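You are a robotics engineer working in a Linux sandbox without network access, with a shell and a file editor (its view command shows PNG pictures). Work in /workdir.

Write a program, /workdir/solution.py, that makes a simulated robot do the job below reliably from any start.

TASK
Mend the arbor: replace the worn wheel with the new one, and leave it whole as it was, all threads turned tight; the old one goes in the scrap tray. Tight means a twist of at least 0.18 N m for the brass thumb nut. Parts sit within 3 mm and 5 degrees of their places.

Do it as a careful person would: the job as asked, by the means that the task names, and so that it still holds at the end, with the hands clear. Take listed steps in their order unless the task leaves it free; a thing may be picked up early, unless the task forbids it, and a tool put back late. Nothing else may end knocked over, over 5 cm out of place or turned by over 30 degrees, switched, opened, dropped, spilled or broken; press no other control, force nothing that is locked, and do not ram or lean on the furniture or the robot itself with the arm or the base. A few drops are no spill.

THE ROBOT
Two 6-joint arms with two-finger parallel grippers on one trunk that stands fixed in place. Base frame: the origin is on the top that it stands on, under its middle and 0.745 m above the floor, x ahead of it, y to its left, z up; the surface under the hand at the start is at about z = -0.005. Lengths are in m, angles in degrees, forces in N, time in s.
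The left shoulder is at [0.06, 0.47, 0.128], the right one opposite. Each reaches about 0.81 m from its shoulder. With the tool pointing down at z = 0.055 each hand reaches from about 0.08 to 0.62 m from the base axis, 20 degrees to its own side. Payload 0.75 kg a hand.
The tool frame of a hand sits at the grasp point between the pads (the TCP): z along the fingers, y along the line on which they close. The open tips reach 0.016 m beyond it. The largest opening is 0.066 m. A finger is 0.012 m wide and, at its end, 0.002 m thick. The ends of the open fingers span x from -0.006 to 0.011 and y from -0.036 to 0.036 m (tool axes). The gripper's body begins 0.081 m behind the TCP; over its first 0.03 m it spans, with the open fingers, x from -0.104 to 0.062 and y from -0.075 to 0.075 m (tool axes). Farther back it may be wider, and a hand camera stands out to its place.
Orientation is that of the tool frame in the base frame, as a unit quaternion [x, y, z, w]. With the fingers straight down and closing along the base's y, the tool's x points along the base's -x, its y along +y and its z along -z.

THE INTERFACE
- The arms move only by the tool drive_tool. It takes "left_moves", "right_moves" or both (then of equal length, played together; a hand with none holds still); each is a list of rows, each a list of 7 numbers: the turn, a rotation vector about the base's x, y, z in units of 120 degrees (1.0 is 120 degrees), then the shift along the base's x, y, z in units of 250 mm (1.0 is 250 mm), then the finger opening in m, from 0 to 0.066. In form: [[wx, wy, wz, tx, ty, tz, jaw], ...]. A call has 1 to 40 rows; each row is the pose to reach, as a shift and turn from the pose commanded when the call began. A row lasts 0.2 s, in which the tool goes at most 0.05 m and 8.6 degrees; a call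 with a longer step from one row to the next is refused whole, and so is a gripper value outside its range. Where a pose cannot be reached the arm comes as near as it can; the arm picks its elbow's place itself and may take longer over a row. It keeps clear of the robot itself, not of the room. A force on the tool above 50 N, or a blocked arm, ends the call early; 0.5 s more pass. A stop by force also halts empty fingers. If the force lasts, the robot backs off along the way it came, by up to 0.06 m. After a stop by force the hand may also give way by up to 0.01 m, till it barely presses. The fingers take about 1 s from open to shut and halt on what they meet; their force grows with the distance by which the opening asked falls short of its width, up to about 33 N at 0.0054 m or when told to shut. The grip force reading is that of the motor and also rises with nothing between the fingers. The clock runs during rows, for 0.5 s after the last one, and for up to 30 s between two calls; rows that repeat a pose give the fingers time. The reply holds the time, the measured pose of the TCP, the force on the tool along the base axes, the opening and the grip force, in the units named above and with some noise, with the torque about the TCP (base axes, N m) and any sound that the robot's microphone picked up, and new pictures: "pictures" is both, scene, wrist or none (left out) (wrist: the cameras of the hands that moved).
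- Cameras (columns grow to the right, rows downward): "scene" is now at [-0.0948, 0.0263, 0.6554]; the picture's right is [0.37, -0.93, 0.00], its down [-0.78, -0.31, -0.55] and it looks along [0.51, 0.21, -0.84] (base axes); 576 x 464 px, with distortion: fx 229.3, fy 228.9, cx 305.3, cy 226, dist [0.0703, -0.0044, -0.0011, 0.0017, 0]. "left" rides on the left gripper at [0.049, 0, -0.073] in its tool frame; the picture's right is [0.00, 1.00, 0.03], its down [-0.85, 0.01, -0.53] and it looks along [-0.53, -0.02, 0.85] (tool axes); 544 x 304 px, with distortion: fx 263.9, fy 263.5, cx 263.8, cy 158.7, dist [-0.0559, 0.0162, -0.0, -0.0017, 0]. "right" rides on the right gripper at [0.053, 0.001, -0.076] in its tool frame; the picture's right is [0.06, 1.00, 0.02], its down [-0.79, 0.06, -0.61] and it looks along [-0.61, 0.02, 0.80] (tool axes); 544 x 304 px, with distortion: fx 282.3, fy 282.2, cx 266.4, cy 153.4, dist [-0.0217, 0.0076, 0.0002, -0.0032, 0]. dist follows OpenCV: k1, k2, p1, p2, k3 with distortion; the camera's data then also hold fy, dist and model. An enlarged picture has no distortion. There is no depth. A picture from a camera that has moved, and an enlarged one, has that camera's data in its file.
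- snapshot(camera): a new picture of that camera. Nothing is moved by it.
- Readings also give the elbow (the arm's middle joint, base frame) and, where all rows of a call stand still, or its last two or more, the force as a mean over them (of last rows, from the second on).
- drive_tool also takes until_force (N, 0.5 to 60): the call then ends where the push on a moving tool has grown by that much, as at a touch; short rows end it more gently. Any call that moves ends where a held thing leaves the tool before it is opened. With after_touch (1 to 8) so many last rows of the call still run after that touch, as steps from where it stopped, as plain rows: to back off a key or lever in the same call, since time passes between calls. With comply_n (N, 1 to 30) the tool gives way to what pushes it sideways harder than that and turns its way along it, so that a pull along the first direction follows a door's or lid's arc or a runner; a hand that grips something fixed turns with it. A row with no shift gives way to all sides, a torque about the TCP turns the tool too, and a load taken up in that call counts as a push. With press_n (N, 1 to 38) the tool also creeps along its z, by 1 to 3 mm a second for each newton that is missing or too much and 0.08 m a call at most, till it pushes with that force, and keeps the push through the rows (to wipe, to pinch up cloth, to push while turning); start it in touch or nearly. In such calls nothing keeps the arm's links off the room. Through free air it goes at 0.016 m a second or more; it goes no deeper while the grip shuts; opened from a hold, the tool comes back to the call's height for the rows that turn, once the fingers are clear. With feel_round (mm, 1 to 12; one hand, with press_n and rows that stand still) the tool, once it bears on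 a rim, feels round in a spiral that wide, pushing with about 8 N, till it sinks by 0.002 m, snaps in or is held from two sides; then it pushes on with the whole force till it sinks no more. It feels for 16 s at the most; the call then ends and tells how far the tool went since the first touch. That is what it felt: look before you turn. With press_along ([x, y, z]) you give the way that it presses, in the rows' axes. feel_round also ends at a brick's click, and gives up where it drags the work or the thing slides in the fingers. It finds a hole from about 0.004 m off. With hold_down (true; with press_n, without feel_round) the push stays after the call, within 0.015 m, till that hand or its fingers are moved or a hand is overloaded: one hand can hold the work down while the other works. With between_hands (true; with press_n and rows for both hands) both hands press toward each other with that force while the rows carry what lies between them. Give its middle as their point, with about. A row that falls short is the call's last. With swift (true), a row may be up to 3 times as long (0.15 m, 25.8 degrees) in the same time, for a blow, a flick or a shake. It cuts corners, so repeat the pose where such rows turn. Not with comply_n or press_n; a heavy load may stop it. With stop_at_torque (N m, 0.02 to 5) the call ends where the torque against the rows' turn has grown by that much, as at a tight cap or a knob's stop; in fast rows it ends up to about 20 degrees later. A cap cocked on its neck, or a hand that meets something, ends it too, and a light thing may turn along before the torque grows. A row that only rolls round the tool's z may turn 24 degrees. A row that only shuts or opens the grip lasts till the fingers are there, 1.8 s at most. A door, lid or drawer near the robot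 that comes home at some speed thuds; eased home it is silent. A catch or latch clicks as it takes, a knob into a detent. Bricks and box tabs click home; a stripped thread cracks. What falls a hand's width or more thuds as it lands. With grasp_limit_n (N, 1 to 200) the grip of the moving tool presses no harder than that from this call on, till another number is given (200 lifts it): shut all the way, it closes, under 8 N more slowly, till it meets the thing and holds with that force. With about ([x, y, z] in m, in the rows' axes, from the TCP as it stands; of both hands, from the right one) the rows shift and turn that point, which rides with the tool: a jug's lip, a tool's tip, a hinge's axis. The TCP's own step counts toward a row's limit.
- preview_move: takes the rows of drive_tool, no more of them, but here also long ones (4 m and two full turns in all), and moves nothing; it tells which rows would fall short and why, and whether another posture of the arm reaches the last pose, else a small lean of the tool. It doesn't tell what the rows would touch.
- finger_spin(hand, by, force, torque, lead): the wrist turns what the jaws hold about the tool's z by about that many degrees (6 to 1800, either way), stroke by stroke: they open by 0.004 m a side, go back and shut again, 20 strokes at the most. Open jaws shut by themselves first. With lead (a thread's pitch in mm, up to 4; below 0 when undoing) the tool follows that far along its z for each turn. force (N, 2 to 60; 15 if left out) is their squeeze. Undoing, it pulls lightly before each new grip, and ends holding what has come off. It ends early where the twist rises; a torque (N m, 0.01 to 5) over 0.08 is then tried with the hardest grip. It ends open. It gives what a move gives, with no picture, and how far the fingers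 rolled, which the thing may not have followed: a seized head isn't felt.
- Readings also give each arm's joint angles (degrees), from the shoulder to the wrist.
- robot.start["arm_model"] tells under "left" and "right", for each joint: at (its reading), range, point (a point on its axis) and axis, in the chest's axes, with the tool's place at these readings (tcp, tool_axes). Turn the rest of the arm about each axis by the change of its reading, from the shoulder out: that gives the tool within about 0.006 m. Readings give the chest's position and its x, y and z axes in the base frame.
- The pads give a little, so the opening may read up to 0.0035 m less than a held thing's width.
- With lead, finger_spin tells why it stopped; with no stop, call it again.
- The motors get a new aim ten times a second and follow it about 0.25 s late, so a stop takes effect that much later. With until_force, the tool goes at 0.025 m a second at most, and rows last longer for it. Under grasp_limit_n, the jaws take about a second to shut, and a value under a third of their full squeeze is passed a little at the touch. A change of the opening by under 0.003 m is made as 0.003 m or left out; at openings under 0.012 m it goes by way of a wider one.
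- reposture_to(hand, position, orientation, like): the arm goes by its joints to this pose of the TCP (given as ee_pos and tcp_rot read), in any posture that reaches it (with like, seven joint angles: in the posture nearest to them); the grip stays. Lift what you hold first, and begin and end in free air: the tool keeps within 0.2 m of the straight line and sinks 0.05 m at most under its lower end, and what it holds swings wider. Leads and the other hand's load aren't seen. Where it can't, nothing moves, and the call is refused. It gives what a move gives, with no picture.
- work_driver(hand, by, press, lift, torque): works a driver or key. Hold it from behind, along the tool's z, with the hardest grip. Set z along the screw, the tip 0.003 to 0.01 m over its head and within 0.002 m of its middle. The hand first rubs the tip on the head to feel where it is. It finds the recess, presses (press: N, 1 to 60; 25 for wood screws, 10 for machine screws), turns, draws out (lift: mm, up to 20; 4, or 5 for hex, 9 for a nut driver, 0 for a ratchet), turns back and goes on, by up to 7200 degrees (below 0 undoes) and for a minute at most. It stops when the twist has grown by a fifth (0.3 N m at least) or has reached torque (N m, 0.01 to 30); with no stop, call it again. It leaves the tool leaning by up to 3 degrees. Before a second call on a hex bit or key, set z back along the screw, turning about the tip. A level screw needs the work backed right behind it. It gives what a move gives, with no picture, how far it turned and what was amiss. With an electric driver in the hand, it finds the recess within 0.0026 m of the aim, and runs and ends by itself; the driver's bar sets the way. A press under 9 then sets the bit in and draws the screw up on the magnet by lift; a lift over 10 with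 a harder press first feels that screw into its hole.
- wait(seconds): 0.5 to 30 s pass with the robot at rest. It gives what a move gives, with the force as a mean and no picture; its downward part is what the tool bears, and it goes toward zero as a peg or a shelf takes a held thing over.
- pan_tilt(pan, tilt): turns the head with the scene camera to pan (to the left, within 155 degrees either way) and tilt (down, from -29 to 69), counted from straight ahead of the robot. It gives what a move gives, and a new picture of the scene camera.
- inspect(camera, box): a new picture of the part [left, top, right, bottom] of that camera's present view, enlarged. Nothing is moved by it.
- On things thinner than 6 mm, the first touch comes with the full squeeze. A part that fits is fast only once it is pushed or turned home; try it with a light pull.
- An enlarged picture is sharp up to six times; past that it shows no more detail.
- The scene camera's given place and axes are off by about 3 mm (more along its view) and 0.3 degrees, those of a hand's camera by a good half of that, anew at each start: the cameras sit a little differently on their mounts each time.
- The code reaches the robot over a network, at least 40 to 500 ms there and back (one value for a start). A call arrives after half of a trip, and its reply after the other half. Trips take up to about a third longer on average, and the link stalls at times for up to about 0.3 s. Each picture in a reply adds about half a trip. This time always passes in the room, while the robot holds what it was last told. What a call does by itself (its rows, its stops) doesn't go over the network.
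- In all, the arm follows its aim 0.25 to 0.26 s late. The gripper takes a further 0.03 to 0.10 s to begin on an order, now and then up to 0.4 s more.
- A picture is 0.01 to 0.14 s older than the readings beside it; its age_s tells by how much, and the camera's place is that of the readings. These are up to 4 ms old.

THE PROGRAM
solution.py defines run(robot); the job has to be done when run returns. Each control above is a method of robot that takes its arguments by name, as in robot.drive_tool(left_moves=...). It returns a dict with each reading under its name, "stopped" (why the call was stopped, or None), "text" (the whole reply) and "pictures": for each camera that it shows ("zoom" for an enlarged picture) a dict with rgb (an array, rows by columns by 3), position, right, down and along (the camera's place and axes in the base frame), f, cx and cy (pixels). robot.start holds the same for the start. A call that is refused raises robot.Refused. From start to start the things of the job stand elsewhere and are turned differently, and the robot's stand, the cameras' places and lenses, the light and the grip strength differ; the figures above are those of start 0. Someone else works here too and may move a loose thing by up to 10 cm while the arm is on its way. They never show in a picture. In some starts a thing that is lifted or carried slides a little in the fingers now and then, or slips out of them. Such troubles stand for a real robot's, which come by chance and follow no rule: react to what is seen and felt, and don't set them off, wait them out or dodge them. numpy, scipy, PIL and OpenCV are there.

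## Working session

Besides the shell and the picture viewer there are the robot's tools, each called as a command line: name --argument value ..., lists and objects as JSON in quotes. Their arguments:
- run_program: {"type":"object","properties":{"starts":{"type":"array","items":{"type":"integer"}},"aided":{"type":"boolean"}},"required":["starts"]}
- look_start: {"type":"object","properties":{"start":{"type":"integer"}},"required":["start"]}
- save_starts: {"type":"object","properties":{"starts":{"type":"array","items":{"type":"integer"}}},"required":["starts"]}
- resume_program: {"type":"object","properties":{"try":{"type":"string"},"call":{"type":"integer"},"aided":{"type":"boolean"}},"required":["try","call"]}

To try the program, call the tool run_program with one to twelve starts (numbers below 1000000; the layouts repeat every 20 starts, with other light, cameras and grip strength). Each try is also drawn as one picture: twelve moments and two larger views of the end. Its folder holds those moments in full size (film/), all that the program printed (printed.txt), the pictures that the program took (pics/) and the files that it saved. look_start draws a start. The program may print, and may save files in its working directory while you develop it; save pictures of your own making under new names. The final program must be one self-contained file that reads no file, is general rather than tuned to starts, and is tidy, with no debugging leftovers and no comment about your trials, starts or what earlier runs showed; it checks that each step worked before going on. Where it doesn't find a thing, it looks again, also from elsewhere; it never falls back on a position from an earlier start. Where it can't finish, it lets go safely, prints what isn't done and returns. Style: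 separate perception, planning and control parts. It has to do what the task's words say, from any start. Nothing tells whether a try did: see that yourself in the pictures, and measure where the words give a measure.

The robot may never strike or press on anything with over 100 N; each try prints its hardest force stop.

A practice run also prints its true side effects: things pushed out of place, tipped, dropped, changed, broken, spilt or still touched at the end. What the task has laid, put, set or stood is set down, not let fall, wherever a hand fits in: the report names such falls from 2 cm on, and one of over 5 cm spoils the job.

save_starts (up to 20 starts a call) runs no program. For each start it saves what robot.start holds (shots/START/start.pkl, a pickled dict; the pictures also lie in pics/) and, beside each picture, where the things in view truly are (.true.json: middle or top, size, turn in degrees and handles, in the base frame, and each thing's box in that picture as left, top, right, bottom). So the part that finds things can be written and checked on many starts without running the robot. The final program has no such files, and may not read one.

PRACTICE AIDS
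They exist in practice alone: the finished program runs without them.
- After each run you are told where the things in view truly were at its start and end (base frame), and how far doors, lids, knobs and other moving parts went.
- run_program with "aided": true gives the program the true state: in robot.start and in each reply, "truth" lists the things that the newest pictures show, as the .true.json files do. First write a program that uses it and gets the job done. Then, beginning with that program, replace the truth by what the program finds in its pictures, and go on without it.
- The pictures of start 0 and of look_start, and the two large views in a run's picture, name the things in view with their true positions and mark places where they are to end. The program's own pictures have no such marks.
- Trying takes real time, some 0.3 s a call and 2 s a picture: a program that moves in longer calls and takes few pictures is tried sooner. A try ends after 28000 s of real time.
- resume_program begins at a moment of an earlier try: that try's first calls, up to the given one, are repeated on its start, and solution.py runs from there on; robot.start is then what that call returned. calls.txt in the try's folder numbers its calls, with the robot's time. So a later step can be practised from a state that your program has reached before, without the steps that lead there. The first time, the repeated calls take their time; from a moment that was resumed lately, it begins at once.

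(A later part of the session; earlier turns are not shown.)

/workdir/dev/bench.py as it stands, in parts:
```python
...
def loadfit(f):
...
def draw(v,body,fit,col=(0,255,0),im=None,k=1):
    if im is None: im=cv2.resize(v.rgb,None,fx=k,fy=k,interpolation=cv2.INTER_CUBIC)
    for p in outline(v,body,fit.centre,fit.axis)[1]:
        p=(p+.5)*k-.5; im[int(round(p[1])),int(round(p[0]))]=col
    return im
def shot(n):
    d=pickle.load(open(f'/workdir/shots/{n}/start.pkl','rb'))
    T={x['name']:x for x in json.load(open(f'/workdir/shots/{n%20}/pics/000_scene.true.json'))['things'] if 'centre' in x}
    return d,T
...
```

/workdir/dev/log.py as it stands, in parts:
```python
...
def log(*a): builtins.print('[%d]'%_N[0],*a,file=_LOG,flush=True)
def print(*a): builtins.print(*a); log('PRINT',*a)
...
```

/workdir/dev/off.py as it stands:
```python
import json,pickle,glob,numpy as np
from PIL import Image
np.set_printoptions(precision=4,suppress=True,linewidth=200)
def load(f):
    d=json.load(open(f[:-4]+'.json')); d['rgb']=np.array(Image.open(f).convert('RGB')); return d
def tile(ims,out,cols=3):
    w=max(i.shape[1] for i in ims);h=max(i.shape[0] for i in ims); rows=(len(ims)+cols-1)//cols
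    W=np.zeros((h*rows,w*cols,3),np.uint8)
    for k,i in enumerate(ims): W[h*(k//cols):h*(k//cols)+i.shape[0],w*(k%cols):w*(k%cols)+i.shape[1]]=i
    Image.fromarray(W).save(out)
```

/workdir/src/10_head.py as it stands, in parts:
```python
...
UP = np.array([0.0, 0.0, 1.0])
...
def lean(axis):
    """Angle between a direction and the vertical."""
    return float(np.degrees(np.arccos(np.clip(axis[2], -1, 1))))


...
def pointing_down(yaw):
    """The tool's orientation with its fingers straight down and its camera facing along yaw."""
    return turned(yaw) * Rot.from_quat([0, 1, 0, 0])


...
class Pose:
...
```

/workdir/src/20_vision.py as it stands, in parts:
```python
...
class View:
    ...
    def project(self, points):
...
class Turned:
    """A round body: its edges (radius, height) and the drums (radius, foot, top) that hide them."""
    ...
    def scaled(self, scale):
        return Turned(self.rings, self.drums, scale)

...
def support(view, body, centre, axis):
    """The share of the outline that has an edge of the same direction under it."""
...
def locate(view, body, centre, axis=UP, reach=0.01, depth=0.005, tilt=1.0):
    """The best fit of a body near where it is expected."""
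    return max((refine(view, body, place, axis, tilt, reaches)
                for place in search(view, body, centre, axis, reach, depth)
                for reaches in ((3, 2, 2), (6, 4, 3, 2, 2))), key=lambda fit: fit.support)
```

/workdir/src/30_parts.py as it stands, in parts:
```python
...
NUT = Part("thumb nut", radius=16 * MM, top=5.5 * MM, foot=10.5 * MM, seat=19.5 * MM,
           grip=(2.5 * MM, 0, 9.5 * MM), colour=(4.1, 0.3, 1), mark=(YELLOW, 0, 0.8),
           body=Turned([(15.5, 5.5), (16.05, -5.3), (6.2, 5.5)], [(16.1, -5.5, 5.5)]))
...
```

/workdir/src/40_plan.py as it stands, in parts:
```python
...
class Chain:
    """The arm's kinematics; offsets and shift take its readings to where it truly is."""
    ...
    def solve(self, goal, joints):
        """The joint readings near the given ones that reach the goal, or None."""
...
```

```bash
cd /workdir && for r in 112 113 114 115; do echo == $r; grep -E "DISCOVER|\] DROP" runs/025_start$r/log.txt | grep -v "None \[" | sed -e 's/\[(\[.*//' -e 's/array//' | awk '/DROP/{c=0} {c++; if(c<=3)print}' | cut -c1-130; done
```

```text
== 112
[124] DROP thumb nut [230.8 162.7 156.3]
[142]    DISCOVER 25 thumb nut [252.2 139.3  12.4] (([251.6, 138. ,   3.8]), 1, 0.84) 
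[199] DROP thumb nut [219.7  92.2 155.7]
[217]    DISCOVER 39 thumb nut [248.2  23.9  12.4] (([252.2,  24.1,  -0.3]), 178, 0.8) 
[253]    DISCOVER 48 thumb nut [243.   21.   12.4] (([252. ,  23.6,  -0.4]), 178, 0.79) 
[419] DROP felt wheel [315.7 193.8 157.8]
[442] DROP felt wheel [198.  124.4 156.2]
[461]    DISCOVER 87 felt wheel [211.  134.2  11. ] (([210.3, 132.7,   3.5]), 0, 0.9) 
[553] DROP new wheel [249.9 209.  157.2]
[576]    DISCOVER 107 new wheel [237.4 233.5  11. ] (([235. , 231.2,   1.8]), 1, 0.99) 
[689] DROP flange [269.9  79.8 156.9]
[722]    DISCOVER 141 flange [297.3 107.1   6.8] (([300.9,  64.9,   1.5]), 0, 0.96) 
[788]    DISCOVER 163 flange [279.6 173.4   6.8] (([253.7, 143.7, -64.1]), 89, 0.77) 
== 113
[126] DROP thumb nut [222.7  43.  156.9]
[156]    DISCOVER 28 thumb nut [258.  -96.   11.5] (([ 267.1, -100. ,    2.4]), 179, 0.78) 
== 114
[176] DROP flange [160.2 120.1 158.7]
[194]    DISCOVER 31 flange [ 79.1 108.3   5.2] (([ 76.6, 113.9,   0.3]), 5, 0.87) []
[216] DROP flange [-29.7 156.4 123.9]
[243]    DISCOVER 42 flange [-29.  156.9   5.2] (([-51.3, 141.9,  -1.6]), 1, 0.79) 
[299] DROP felt wheel [ 42.3 119.8 157.2]
[319] DROP felt wheel [-75.6 140.2 156.9]
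[395] DROP worn wheel [187.2 146.8 157. ]
[453] DROP new wheel [158.1 125.1 157. ]
[470]    DISCOVER 78 new wheel [121.8 134.    9.5] (([121.5, 137.5,  -0.5]), 0, 0.99) 
[646] DROP thumb nut [182.4  66.1 156.7]
[664]    DISCOVER 114 thumb nut [184.1  55.4  10.9] (([181.7,  55.2,   2.3]), 1, 0.8) 
== 115
[126] DROP thumb nut [285.3 101.2 163.3]
[176] DROP thumb nut [238.3  22.4 163.2]
[194]    DISCOVER 34 thumb nut [244.7  32.2  12.8] (([242.8,  31.5,   4. ]), 7, 0.83) 
[219] DROP thumb nut [189.4 194.7 163.1]
[237]    DISCOVER 43 thumb nut [192.5 182.   12.8] (([190.9, 182. ,   4.5]), 1, 0.87) 
[290] DROP flange [231.4 162.7 162.6]
[309]    DISCOVER 57 flange [209.4 149.6   6.9] (([209.1, 150.5,   1.1]), 1, 0.81) 
[363] DROP felt wheel [184.8 112.8 163.5]
[403]    DISCOVER 83 felt wheel [216.  108.   11.4] (([207.2, 110.2,  12.8]), 24, 1.0) 
[456] DROP felt wheel [ 71.7 151.1  52.3]
[515] DROP worn wheel [287.3 301.6 150. ]
[654] DROP flange [184.5 188.6 162.5]
[677]    DISCOVER 128 flange [189.9 240.5   6.9] (([187.7, 242.2,   0.4]), 0, 0.72) 
[759]    DISCOVER 144 thumb nut [183.6  48.2  12.8] (([183.7,  46.5,  -1.8]), 169, 0.8) 
[1127] DROP thumb nut [283.8 102.1 163.3]
```

```bash
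cd /workdir && cat dev/bench.py dev/ed.py; grep -E "^\[15[0-9]\]" runs/025_start113/log.txt | cut -c1-170 | head -30; python3 -c "
import pickle
s=pickle.load(open('shots/0/start.pkl','rb')); print(s['arm_model']['left']['range'])"
```

```text
import sys,pickle,glob,time
sys.path.insert(0,'/workdir/dev')
from off import *
import os
exec(''.join(open(f).read() for f in sorted(glob.glob('/workdir/src/*.py'))))
def loadfit(f):
    d=pickle.load(open(f,'rb')); K=d['lens']
    v=View(dict(rgb=cv2.imdecode(d['png'],1),f=K[0,0],fy=K[1,1],cx=K[0,2]+.5,cy=K[1,2]+.5,dist=d['dist']),d['origin'],d['axes'])
    if d.get('clear') is not None: v.clear=cv2.imdecode(d['clear'],0)
    b=d['body']
    if 'rings' in b: body=Turned(b['rings'],b['drums'],1)
    elif 'opening' in b: body=Fingers(b['opening'])
    else: body=None
    return v,body,d
def draw(v,body,fit,col=(0,255,0),im=None,k=1):
    if im is None: im=cv2.resize(v.rgb,None,fx=k,fy=k,interpolation=cv2.INTER_CUBIC)
    for p in outline(v,body,fit.centre,fit.axis)[1]:
        p=(p+.5)*k-.5; im[int(round(p[1])),int(round(p[0]))]=col
    return im
def shot(n):
    d=pickle.load(open(f'/workdir/shots/{n}/start.pkl','rb'))
    T={x['name']:x for x in json.load(open(f'/workdir/shots/{n%20}/pics/000_scene.true.json'))['things'] if 'centre' in x}
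    return d,T
def topof(t): return np.r_[t['centre'][:2],t['foot_top_z'][1]]

def sub(f,a,b):
    s=open(f).read(); assert s.count(a)==1,(f,a,s.count(a)); open(f,'w').write(s.replace(a,b))
def between(f,a,b,new):
    s=open(f).read(); i=s.index(a); j=s.index(b,i) if b else len(s); open(f,'w').write(s[:i]+new+s[j:])
HEAD,VIS,PARTS,SURVEY,PLAN,ARM,JOB=['/workdir/src/'+n+'.py' for n in ('10_head','20_vision','30_parts','35_survey','40_plan','50_arm','60_job')]
[150]   d 4 t 237.3 [263.3 106.9 166.9] F [2.5, -4.9, 0.9] M [0.08, -0.02, 0.06] w 0.0518 0.0 J6 -26.4 
[150]      goal [268.3 107.3 156.2] err [0.7 0.4 4. ] [ 0.2 -0.1  0.1]
[151]   d 3 t 238.8 [263.6 104.6 127.8] F [-0.8, 5.2, 27.9] M [0.53, 0.75, -0.33] w 0.0526 1.6 J6 -27.2 
[151]      goal [268.3 107.3 101.5] err [-0.1 -1.4 19.6] [-1.8 -0.5 -0.4]
[152]    DISCOVER 27 thumb nut [268.3  62.3  11.5] None [([0.265, -0.102, 0.002], 180, 62.0)]
[152]    PLAN [252.8 -94.1  19.7] yaw 160 pitch -19 gaps [154.  84. 143. 110. 114. 114. 181. 176. 170. 134. 125.  98.]
[153]   d 2 t 242.5 [262.7 107.4 142. ] F [-0.4, 0.5, -3.6] M [-0.08, -0.02, -0.05] w 0.0518 0.1 J6 -27.0 
[153]      goal [268.2 106.  156.2] err [ -0.3   2.7 -20.9] [1.4 0.5 0.2]
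[154]   d 19 t 247.1 [269.2 -94.4 153.9] F [-1.7, 5.8, -1.9] M [-0.04, 0.02, 0.01] w 0.0518 0.1 J6 -125.1 
[154]      goal [ 270.  -100.4  156.2] err [ 1.   1.6 -4.9] [ 0.7  0.  -0. ]
[155]   d 3 t 248.6 [268.7 -98.2 115. ] F [3.4, -13.0, 1.2] M [0.02, 0.02, -0.07] w 0.0518 0.1 J6 -121.7 
[155]      goal [ 270.  -100.4  111.3] err [ 0.2 -2.1  1. ] [-0.2  0.1 -0.3]
[156]    DISCOVER 28 thumb nut [258.  -96.   11.5] (array([ 267.1, -100. ,    2.4]), 179, 0.78) [([0.265, -0.102, 0.002], 180, 62.0)]
[156]    PLAN [261.9 -94.2   8.3] yaw 132 pitch -38 gaps [118.  54. 131.  69.  58.  62. 180. 169. 145. 151. 136.  96.]
[156]    PLAN [185.2 110.4  21.3] yaw -30 pitch 19 gaps [13. 40. 52. 10.  8. 50.  5. 15. 18. 20. 20. 45.]
[156]    PLAN [298.  108.7  21. ] yaw -30 pitch -0 gaps [24. 10. -2. 36. 77. 75. 21. 22. 40.  6. 15.  9.]
[156]    PLAN [213.  158.3  21.3] yaw -60 pitch 19 gaps [30. 30. 42.  8.  8. 54.  9. 19. 34.  9. 19. 34.]
[156]    PLAN [268.3 158.4  21.3] yaw -90 pitch 19 gaps [40. 13. 42. 10.  8. 50. 20. 20. 37.  5. 15. 18.]
[156]    PLAN [110.5 146.3  21. ] yaw -80 pitch -0 gaps [33. 91. 70. 65. 69. 81. -4. 10. 54. -4. 10. 54.]
[156]    PLAN [230.3 281.1  21. ] yaw -20 pitch -0 gaps [ 81.  67.  70.  81.  81. 100.  22.  16.  44.  22.  16.  44.]
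[156]    PLAN [200.5 333.   21. ] yaw 0 pitch -0 gaps [ 81.  81.  70.  81.  81. 151.  11.   9.  44.  14.  13.  44.]
[156]    PLAN [275.2 325.8  21. ] yaw -30 pitch -0 gaps [ 81.  81.  70.  81.  81. 142.  10.   7.  44.  18.  13.  44.]
[156] PRINT   the thumb nut is not to be found; trying again
[156]    PLAN [205.   -6.4  13. ] yaw -90 pitch -0 gaps [ 53.  78.  24.  95. 123.  67.  63.  61.  58.  78.  77.  75.]
[156] PRINT   a place is out of the arm's reach; trying again
[156]    PLAN [205.   -6.4  13. ] yaw -90 pitch -0 gaps [ 53.  78.  24.  95. 123.  67.  63.  61.  58.  78.  77.  75.]
[156] PRINT   a place is out of the arm's reach; trying again
[156]    PLAN [205.   -6.4  13. ] yaw -90 pitch -0 gaps [ 53.  78.  24.  95. 123.  67.  63.  61.  58.  78.  77.  75.]
[156] PRINT   a place is out of the arm's reach; trying again
[156]    PLAN [205.   -6.4  13. ] yaw -90 pitch -0 gaps [ 53.  78.  24.  95. 123.  67.  63.  61.  58.  78.  77.  75.]
[[-175.0, 175.0], [-104.0, 70.0], [0.0, 0.0], [2.0, 178.0], [-175.0, 175.0], [-105.0, 126.0], [-175.0, 175.0]]
```

```bash
cd /workdir && cat > /tmp/n.py <<'E'
exec(open('/workdir/dev/bench.py').read())
np.set_printoptions(precision=2,suppress=True,linewidth=200)
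d,T=shot(0); c=Chain(d,'left')
for z in 0.01,0.17:
  for r in .4,.5,.55,.58,.6,.62:
    j=c.solve(Pose(np.r_[c.shoulder[:2]+[r,0],z],pointing_down(0)),c.home); print(z,r,j)
UNDER=Turned([(15.5,5.5),(16.05,-5.3),(9,10.5),(5.3,10.5),(9.1,5.6)],[(16.1,-5.5,5.5),(9,5.5,10.5)])
ims=[]
for k in 40,49,61,63,66,69,70,71:
    v,b,d=loadfit('/workdir/runs/025_start112/fit%03d.pkl'%k); s=b.rings[0,0]/0.0155
    ax=UP
    f=locate(v,UNDER.scaled(s),d['fit']['centre'],ax,reach=0.01,depth=0.01,tilt=5); g=locate(v,NUT.body.scaled(s),d['fit']['centre'],ax,reach=0.01,depth=0.01,tilt=5)
    print(k,f.centre*1e3,lean(f.axis),f.support,g.support,[round(support(v,Turned([r],UNDER.drums,1).scaled(s),f.centre,f.axis),2) for r in UNDER.rings])
    im=draw(v,UNDER.scaled(s),f,k=3); u,w=(v.project(f.centre)*3).astype(int); im=np.pad(im,((200,200),(200,200),(0,0)))[w:w+400,u:u+400]; ims.append(im)
cv2.imwrite('/tmp/m.png',np.vstack([np.hstack(ims[:4]),np.hstack(ims[4:])])[...,::-1])
E
python3 /tmp/n.py
```

```text
0.01 0.4 [ -0.    20.2  106.5    0.    53.35  -0.05]
0.01 0.5 [-0.   36.6  77.74  0.   65.71 -0.05]
0.01 0.55 [-0.   47.17 58.01  0.   74.87 -0.05]
0.01 0.58 [-0.   56.1  40.82  0.   83.12 -0.05]
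0.01 0.6 None
0.01 0.62 None
0.17 0.4 [-0.    8.57 90.27  0.   81.21 -0.05]
0.17 0.5 [-0.   29.66 58.33  0.   92.05 -0.05]
0.17 0.55 [ -0.    47.73  26.01   0.   106.3   -0.05]
0.17 0.58 None
0.17 0.6 None
0.17 0.62 None
40 [248.17  26.21  -1.06] 1.572287683056189 0.7725118483412322 0.6558441558441559 [0.91, 0.8, 0.85, 0.46, 0.88]
49 [249.48  25.65  -1.62] 0.6302635589407072 0.7725118483412322 0.6363636363636364 [0.95, 0.86, 0.79, 0.52, 0.72]
61 [251.97  23.59   0.9 ] 0.26228446778261627 0.8387096774193549 0.7563025210084033 [0.93, 0.0, 0.85, 0.65, 0.0]
63 [251.84  23.88  -0.25] 0.16233704255692746 0.8288770053475936 0.7563025210084033 [0.85, 0.0, 0.85, 0.92, 0.5]
66 [251.75  23.69  -0.12] 0.32132147808542244 0.8520408163265306 0.765625 [0.96, 0.0, 0.83, 0.9, 0.57]
69 [252.02  24.06  -0.2 ] 0.2566344053166939 0.865979381443299 0.6875 [0.92, 0.0, 0.85, 0.94, 0.65]
70 [252.07  24.35  15.63] 0.26670338884239564 0.7944444444444444 0.65 [0.98, 0.0, 0.92, 0.58, 0.8]
71 [210.8  178.87  45.84] 0.23357221667441452 0.4739583333333333 0.6076923076923076 [0.32, 0.19, 0.65, 0.46, 0.78]
```

View /tmp/m.png

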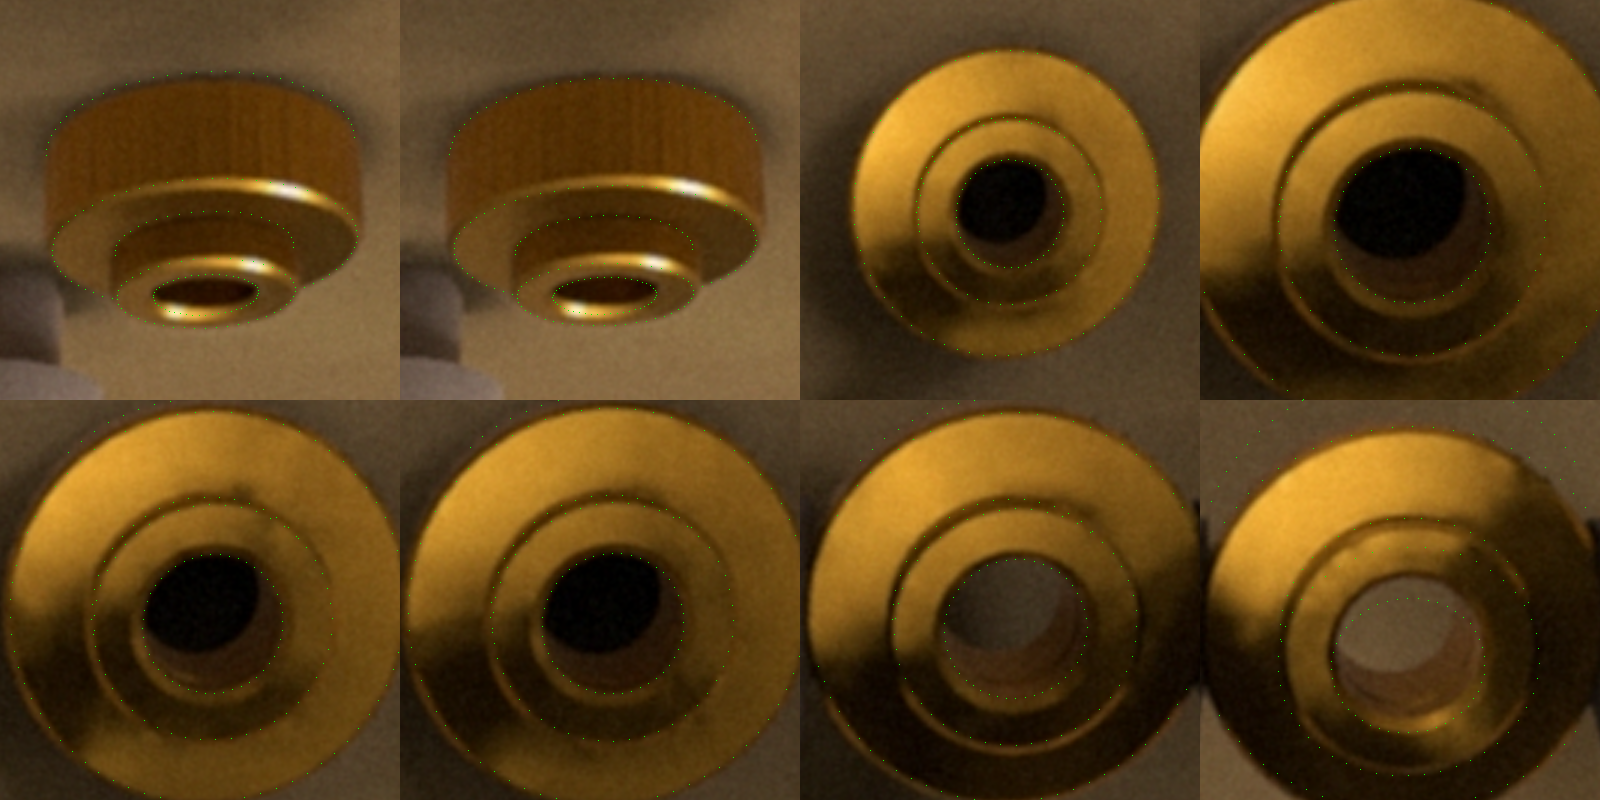

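```bash
cd /workdir && nproc && cat > /tmp/n2.py <<'E'
import os; os.environ['OMP_NUM_THREADS']='1'; os.environ['OPENBLAS_NUM_THREADS']='1'
exec(open('/workdir/dev/bench.py').read())
import re
from multiprocessing import Pool
cv2.setNumThreads(1)
np.set_printoptions(precision=2,suppress=True,linewidth=200)
D=[(16.1,-5.5,5.5),(9,5.5,10.5)]
VAR=[NUT.body]+[Turned([(15.5,5.5),(16.05,-5.3),(c,10.5),(h,10.5)]+f,D) for c,h,f in [(9,5.3,[(9.1,5.6)]),(8.7,5.8,[(9.1,5.6)]),(8.7,6.2,[(9.1,5.6)]),(8.5,5.5,[(9.1,5.6)])]]
cases=[]
for r in glob.glob('/workdir/runs/025_*'):
    L=open(r+'/log.txt').read().split('\n')
    for a,b in zip(L,L[1:]):
        if 'SEE thumb nut' in b:
            cases.append((r+'/fit%03d.pkl'%int(a.split()[2]),int(b.split()[-1])))
def job(c):
    v,b,d=loadfit(c[0]); s=b.rings[0,0]/0.0155
    return [locate(v,m.scaled(s),d['centre'],d['axis'],**d['kw']).support for m in VAR]
with Pool(8) as p: R=np.array(p.map(job,cases))
for c,r in zip(cases,R):
    if c[1]>10 or r[0]-r[1:].max()<0.1: print(c[0][-20:],c[1],r)
print(len(cases))
E
time python3 /tmp/n2.py
```

```text
2
_start115/fit148.pkl 179 [0.64 0.76 0.79 0.78 0.78]
_start115/fit149.pkl 179 [0.66 0.75 0.81 0.79 0.75]
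_start115/fit150.pkl 179 [0.64 0.7  0.76 0.82 0.66]
_start115/fit152.pkl 178 [0.65 0.76 0.79 0.81 0.78]
_start115/fit161.pkl 178 [0.66 0.77 0.79 0.77 0.76]
_start115/fit176.pkl 179 [0.66 0.76 0.78 0.79 0.77]
_start115/fit189.pkl 178 [0.63 0.77 0.81 0.82 0.82]
_start115/fit190.pkl 178 [0.62 0.71 0.69 0.74 0.7 ]
_start115/fit193.pkl 90 [0.69 0.67 0.69 0.7  0.68]
_start115/fit194.pkl 90 [0.63 0.81 0.76 0.76 0.72]
_start115/fit195.pkl 90 [0.65 0.66 0.69 0.68 0.64]
_start115/fit197.pkl 90 [0.9  0.46 0.47 0.46 0.47]
_start115/fit198.pkl 90 [0.87 0.48 0.46 0.45 0.45]
_start115/fit199.pkl 90 [0.88 0.39 0.42 0.39 0.41]
_start115/fit201.pkl 179 [0.71 0.82 0.81 0.8  0.84]
_start115/fit202.pkl 179 [0.7  0.82 0.8  0.76 0.71]
_start115/fit203.pkl 179 [0.72 0.71 0.75 0.74 0.67]
_start115/fit204.pkl 142 [0.74 0.82 0.8  0.82 0.7 ]
_start115/fit211.pkl 178 [0.66 0.77 0.86 0.87 0.8 ]
_start115/fit212.pkl 178 [0.68 0.83 0.88 0.88 0.84]
_start115/fit213.pkl 178 [0.64 0.7  0.76 0.79 0.67]
_start112/fit040.pkl 178 [0.62 0.7  0.77 0.72 0.7 ]
_start112/fit056.pkl 178 [0.67 0.77 0.75 0.76 0.74]
_start112/fit061.pkl 15 [0.65 0.58 0.54 0.59 0.55]
_start112/fit062.pkl 15 [0.68 0.59 0.59 0.58 0.56]
_start112/fit064.pkl 15 [0.65 0.54 0.54 0.58 0.47]
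_start112/fit065.pkl 15 [0.65 0.57 0.54 0.55 0.54]
_start112/fit067.pkl 14 [0.65 0.58 0.52 0.51 0.56]
_start112/fit068.pkl 14 [0.67 0.59 0.59 0.55 0.56]
_start112/fit069.pkl 14 [0.65 0.57 0.55 0.54 0.57]
_start112/fit072.pkl 0 [0.66 0.75 0.7  0.67 0.7 ]
148
real	0m25.649s
user	0m48.268s
sys	0m2.016s
```

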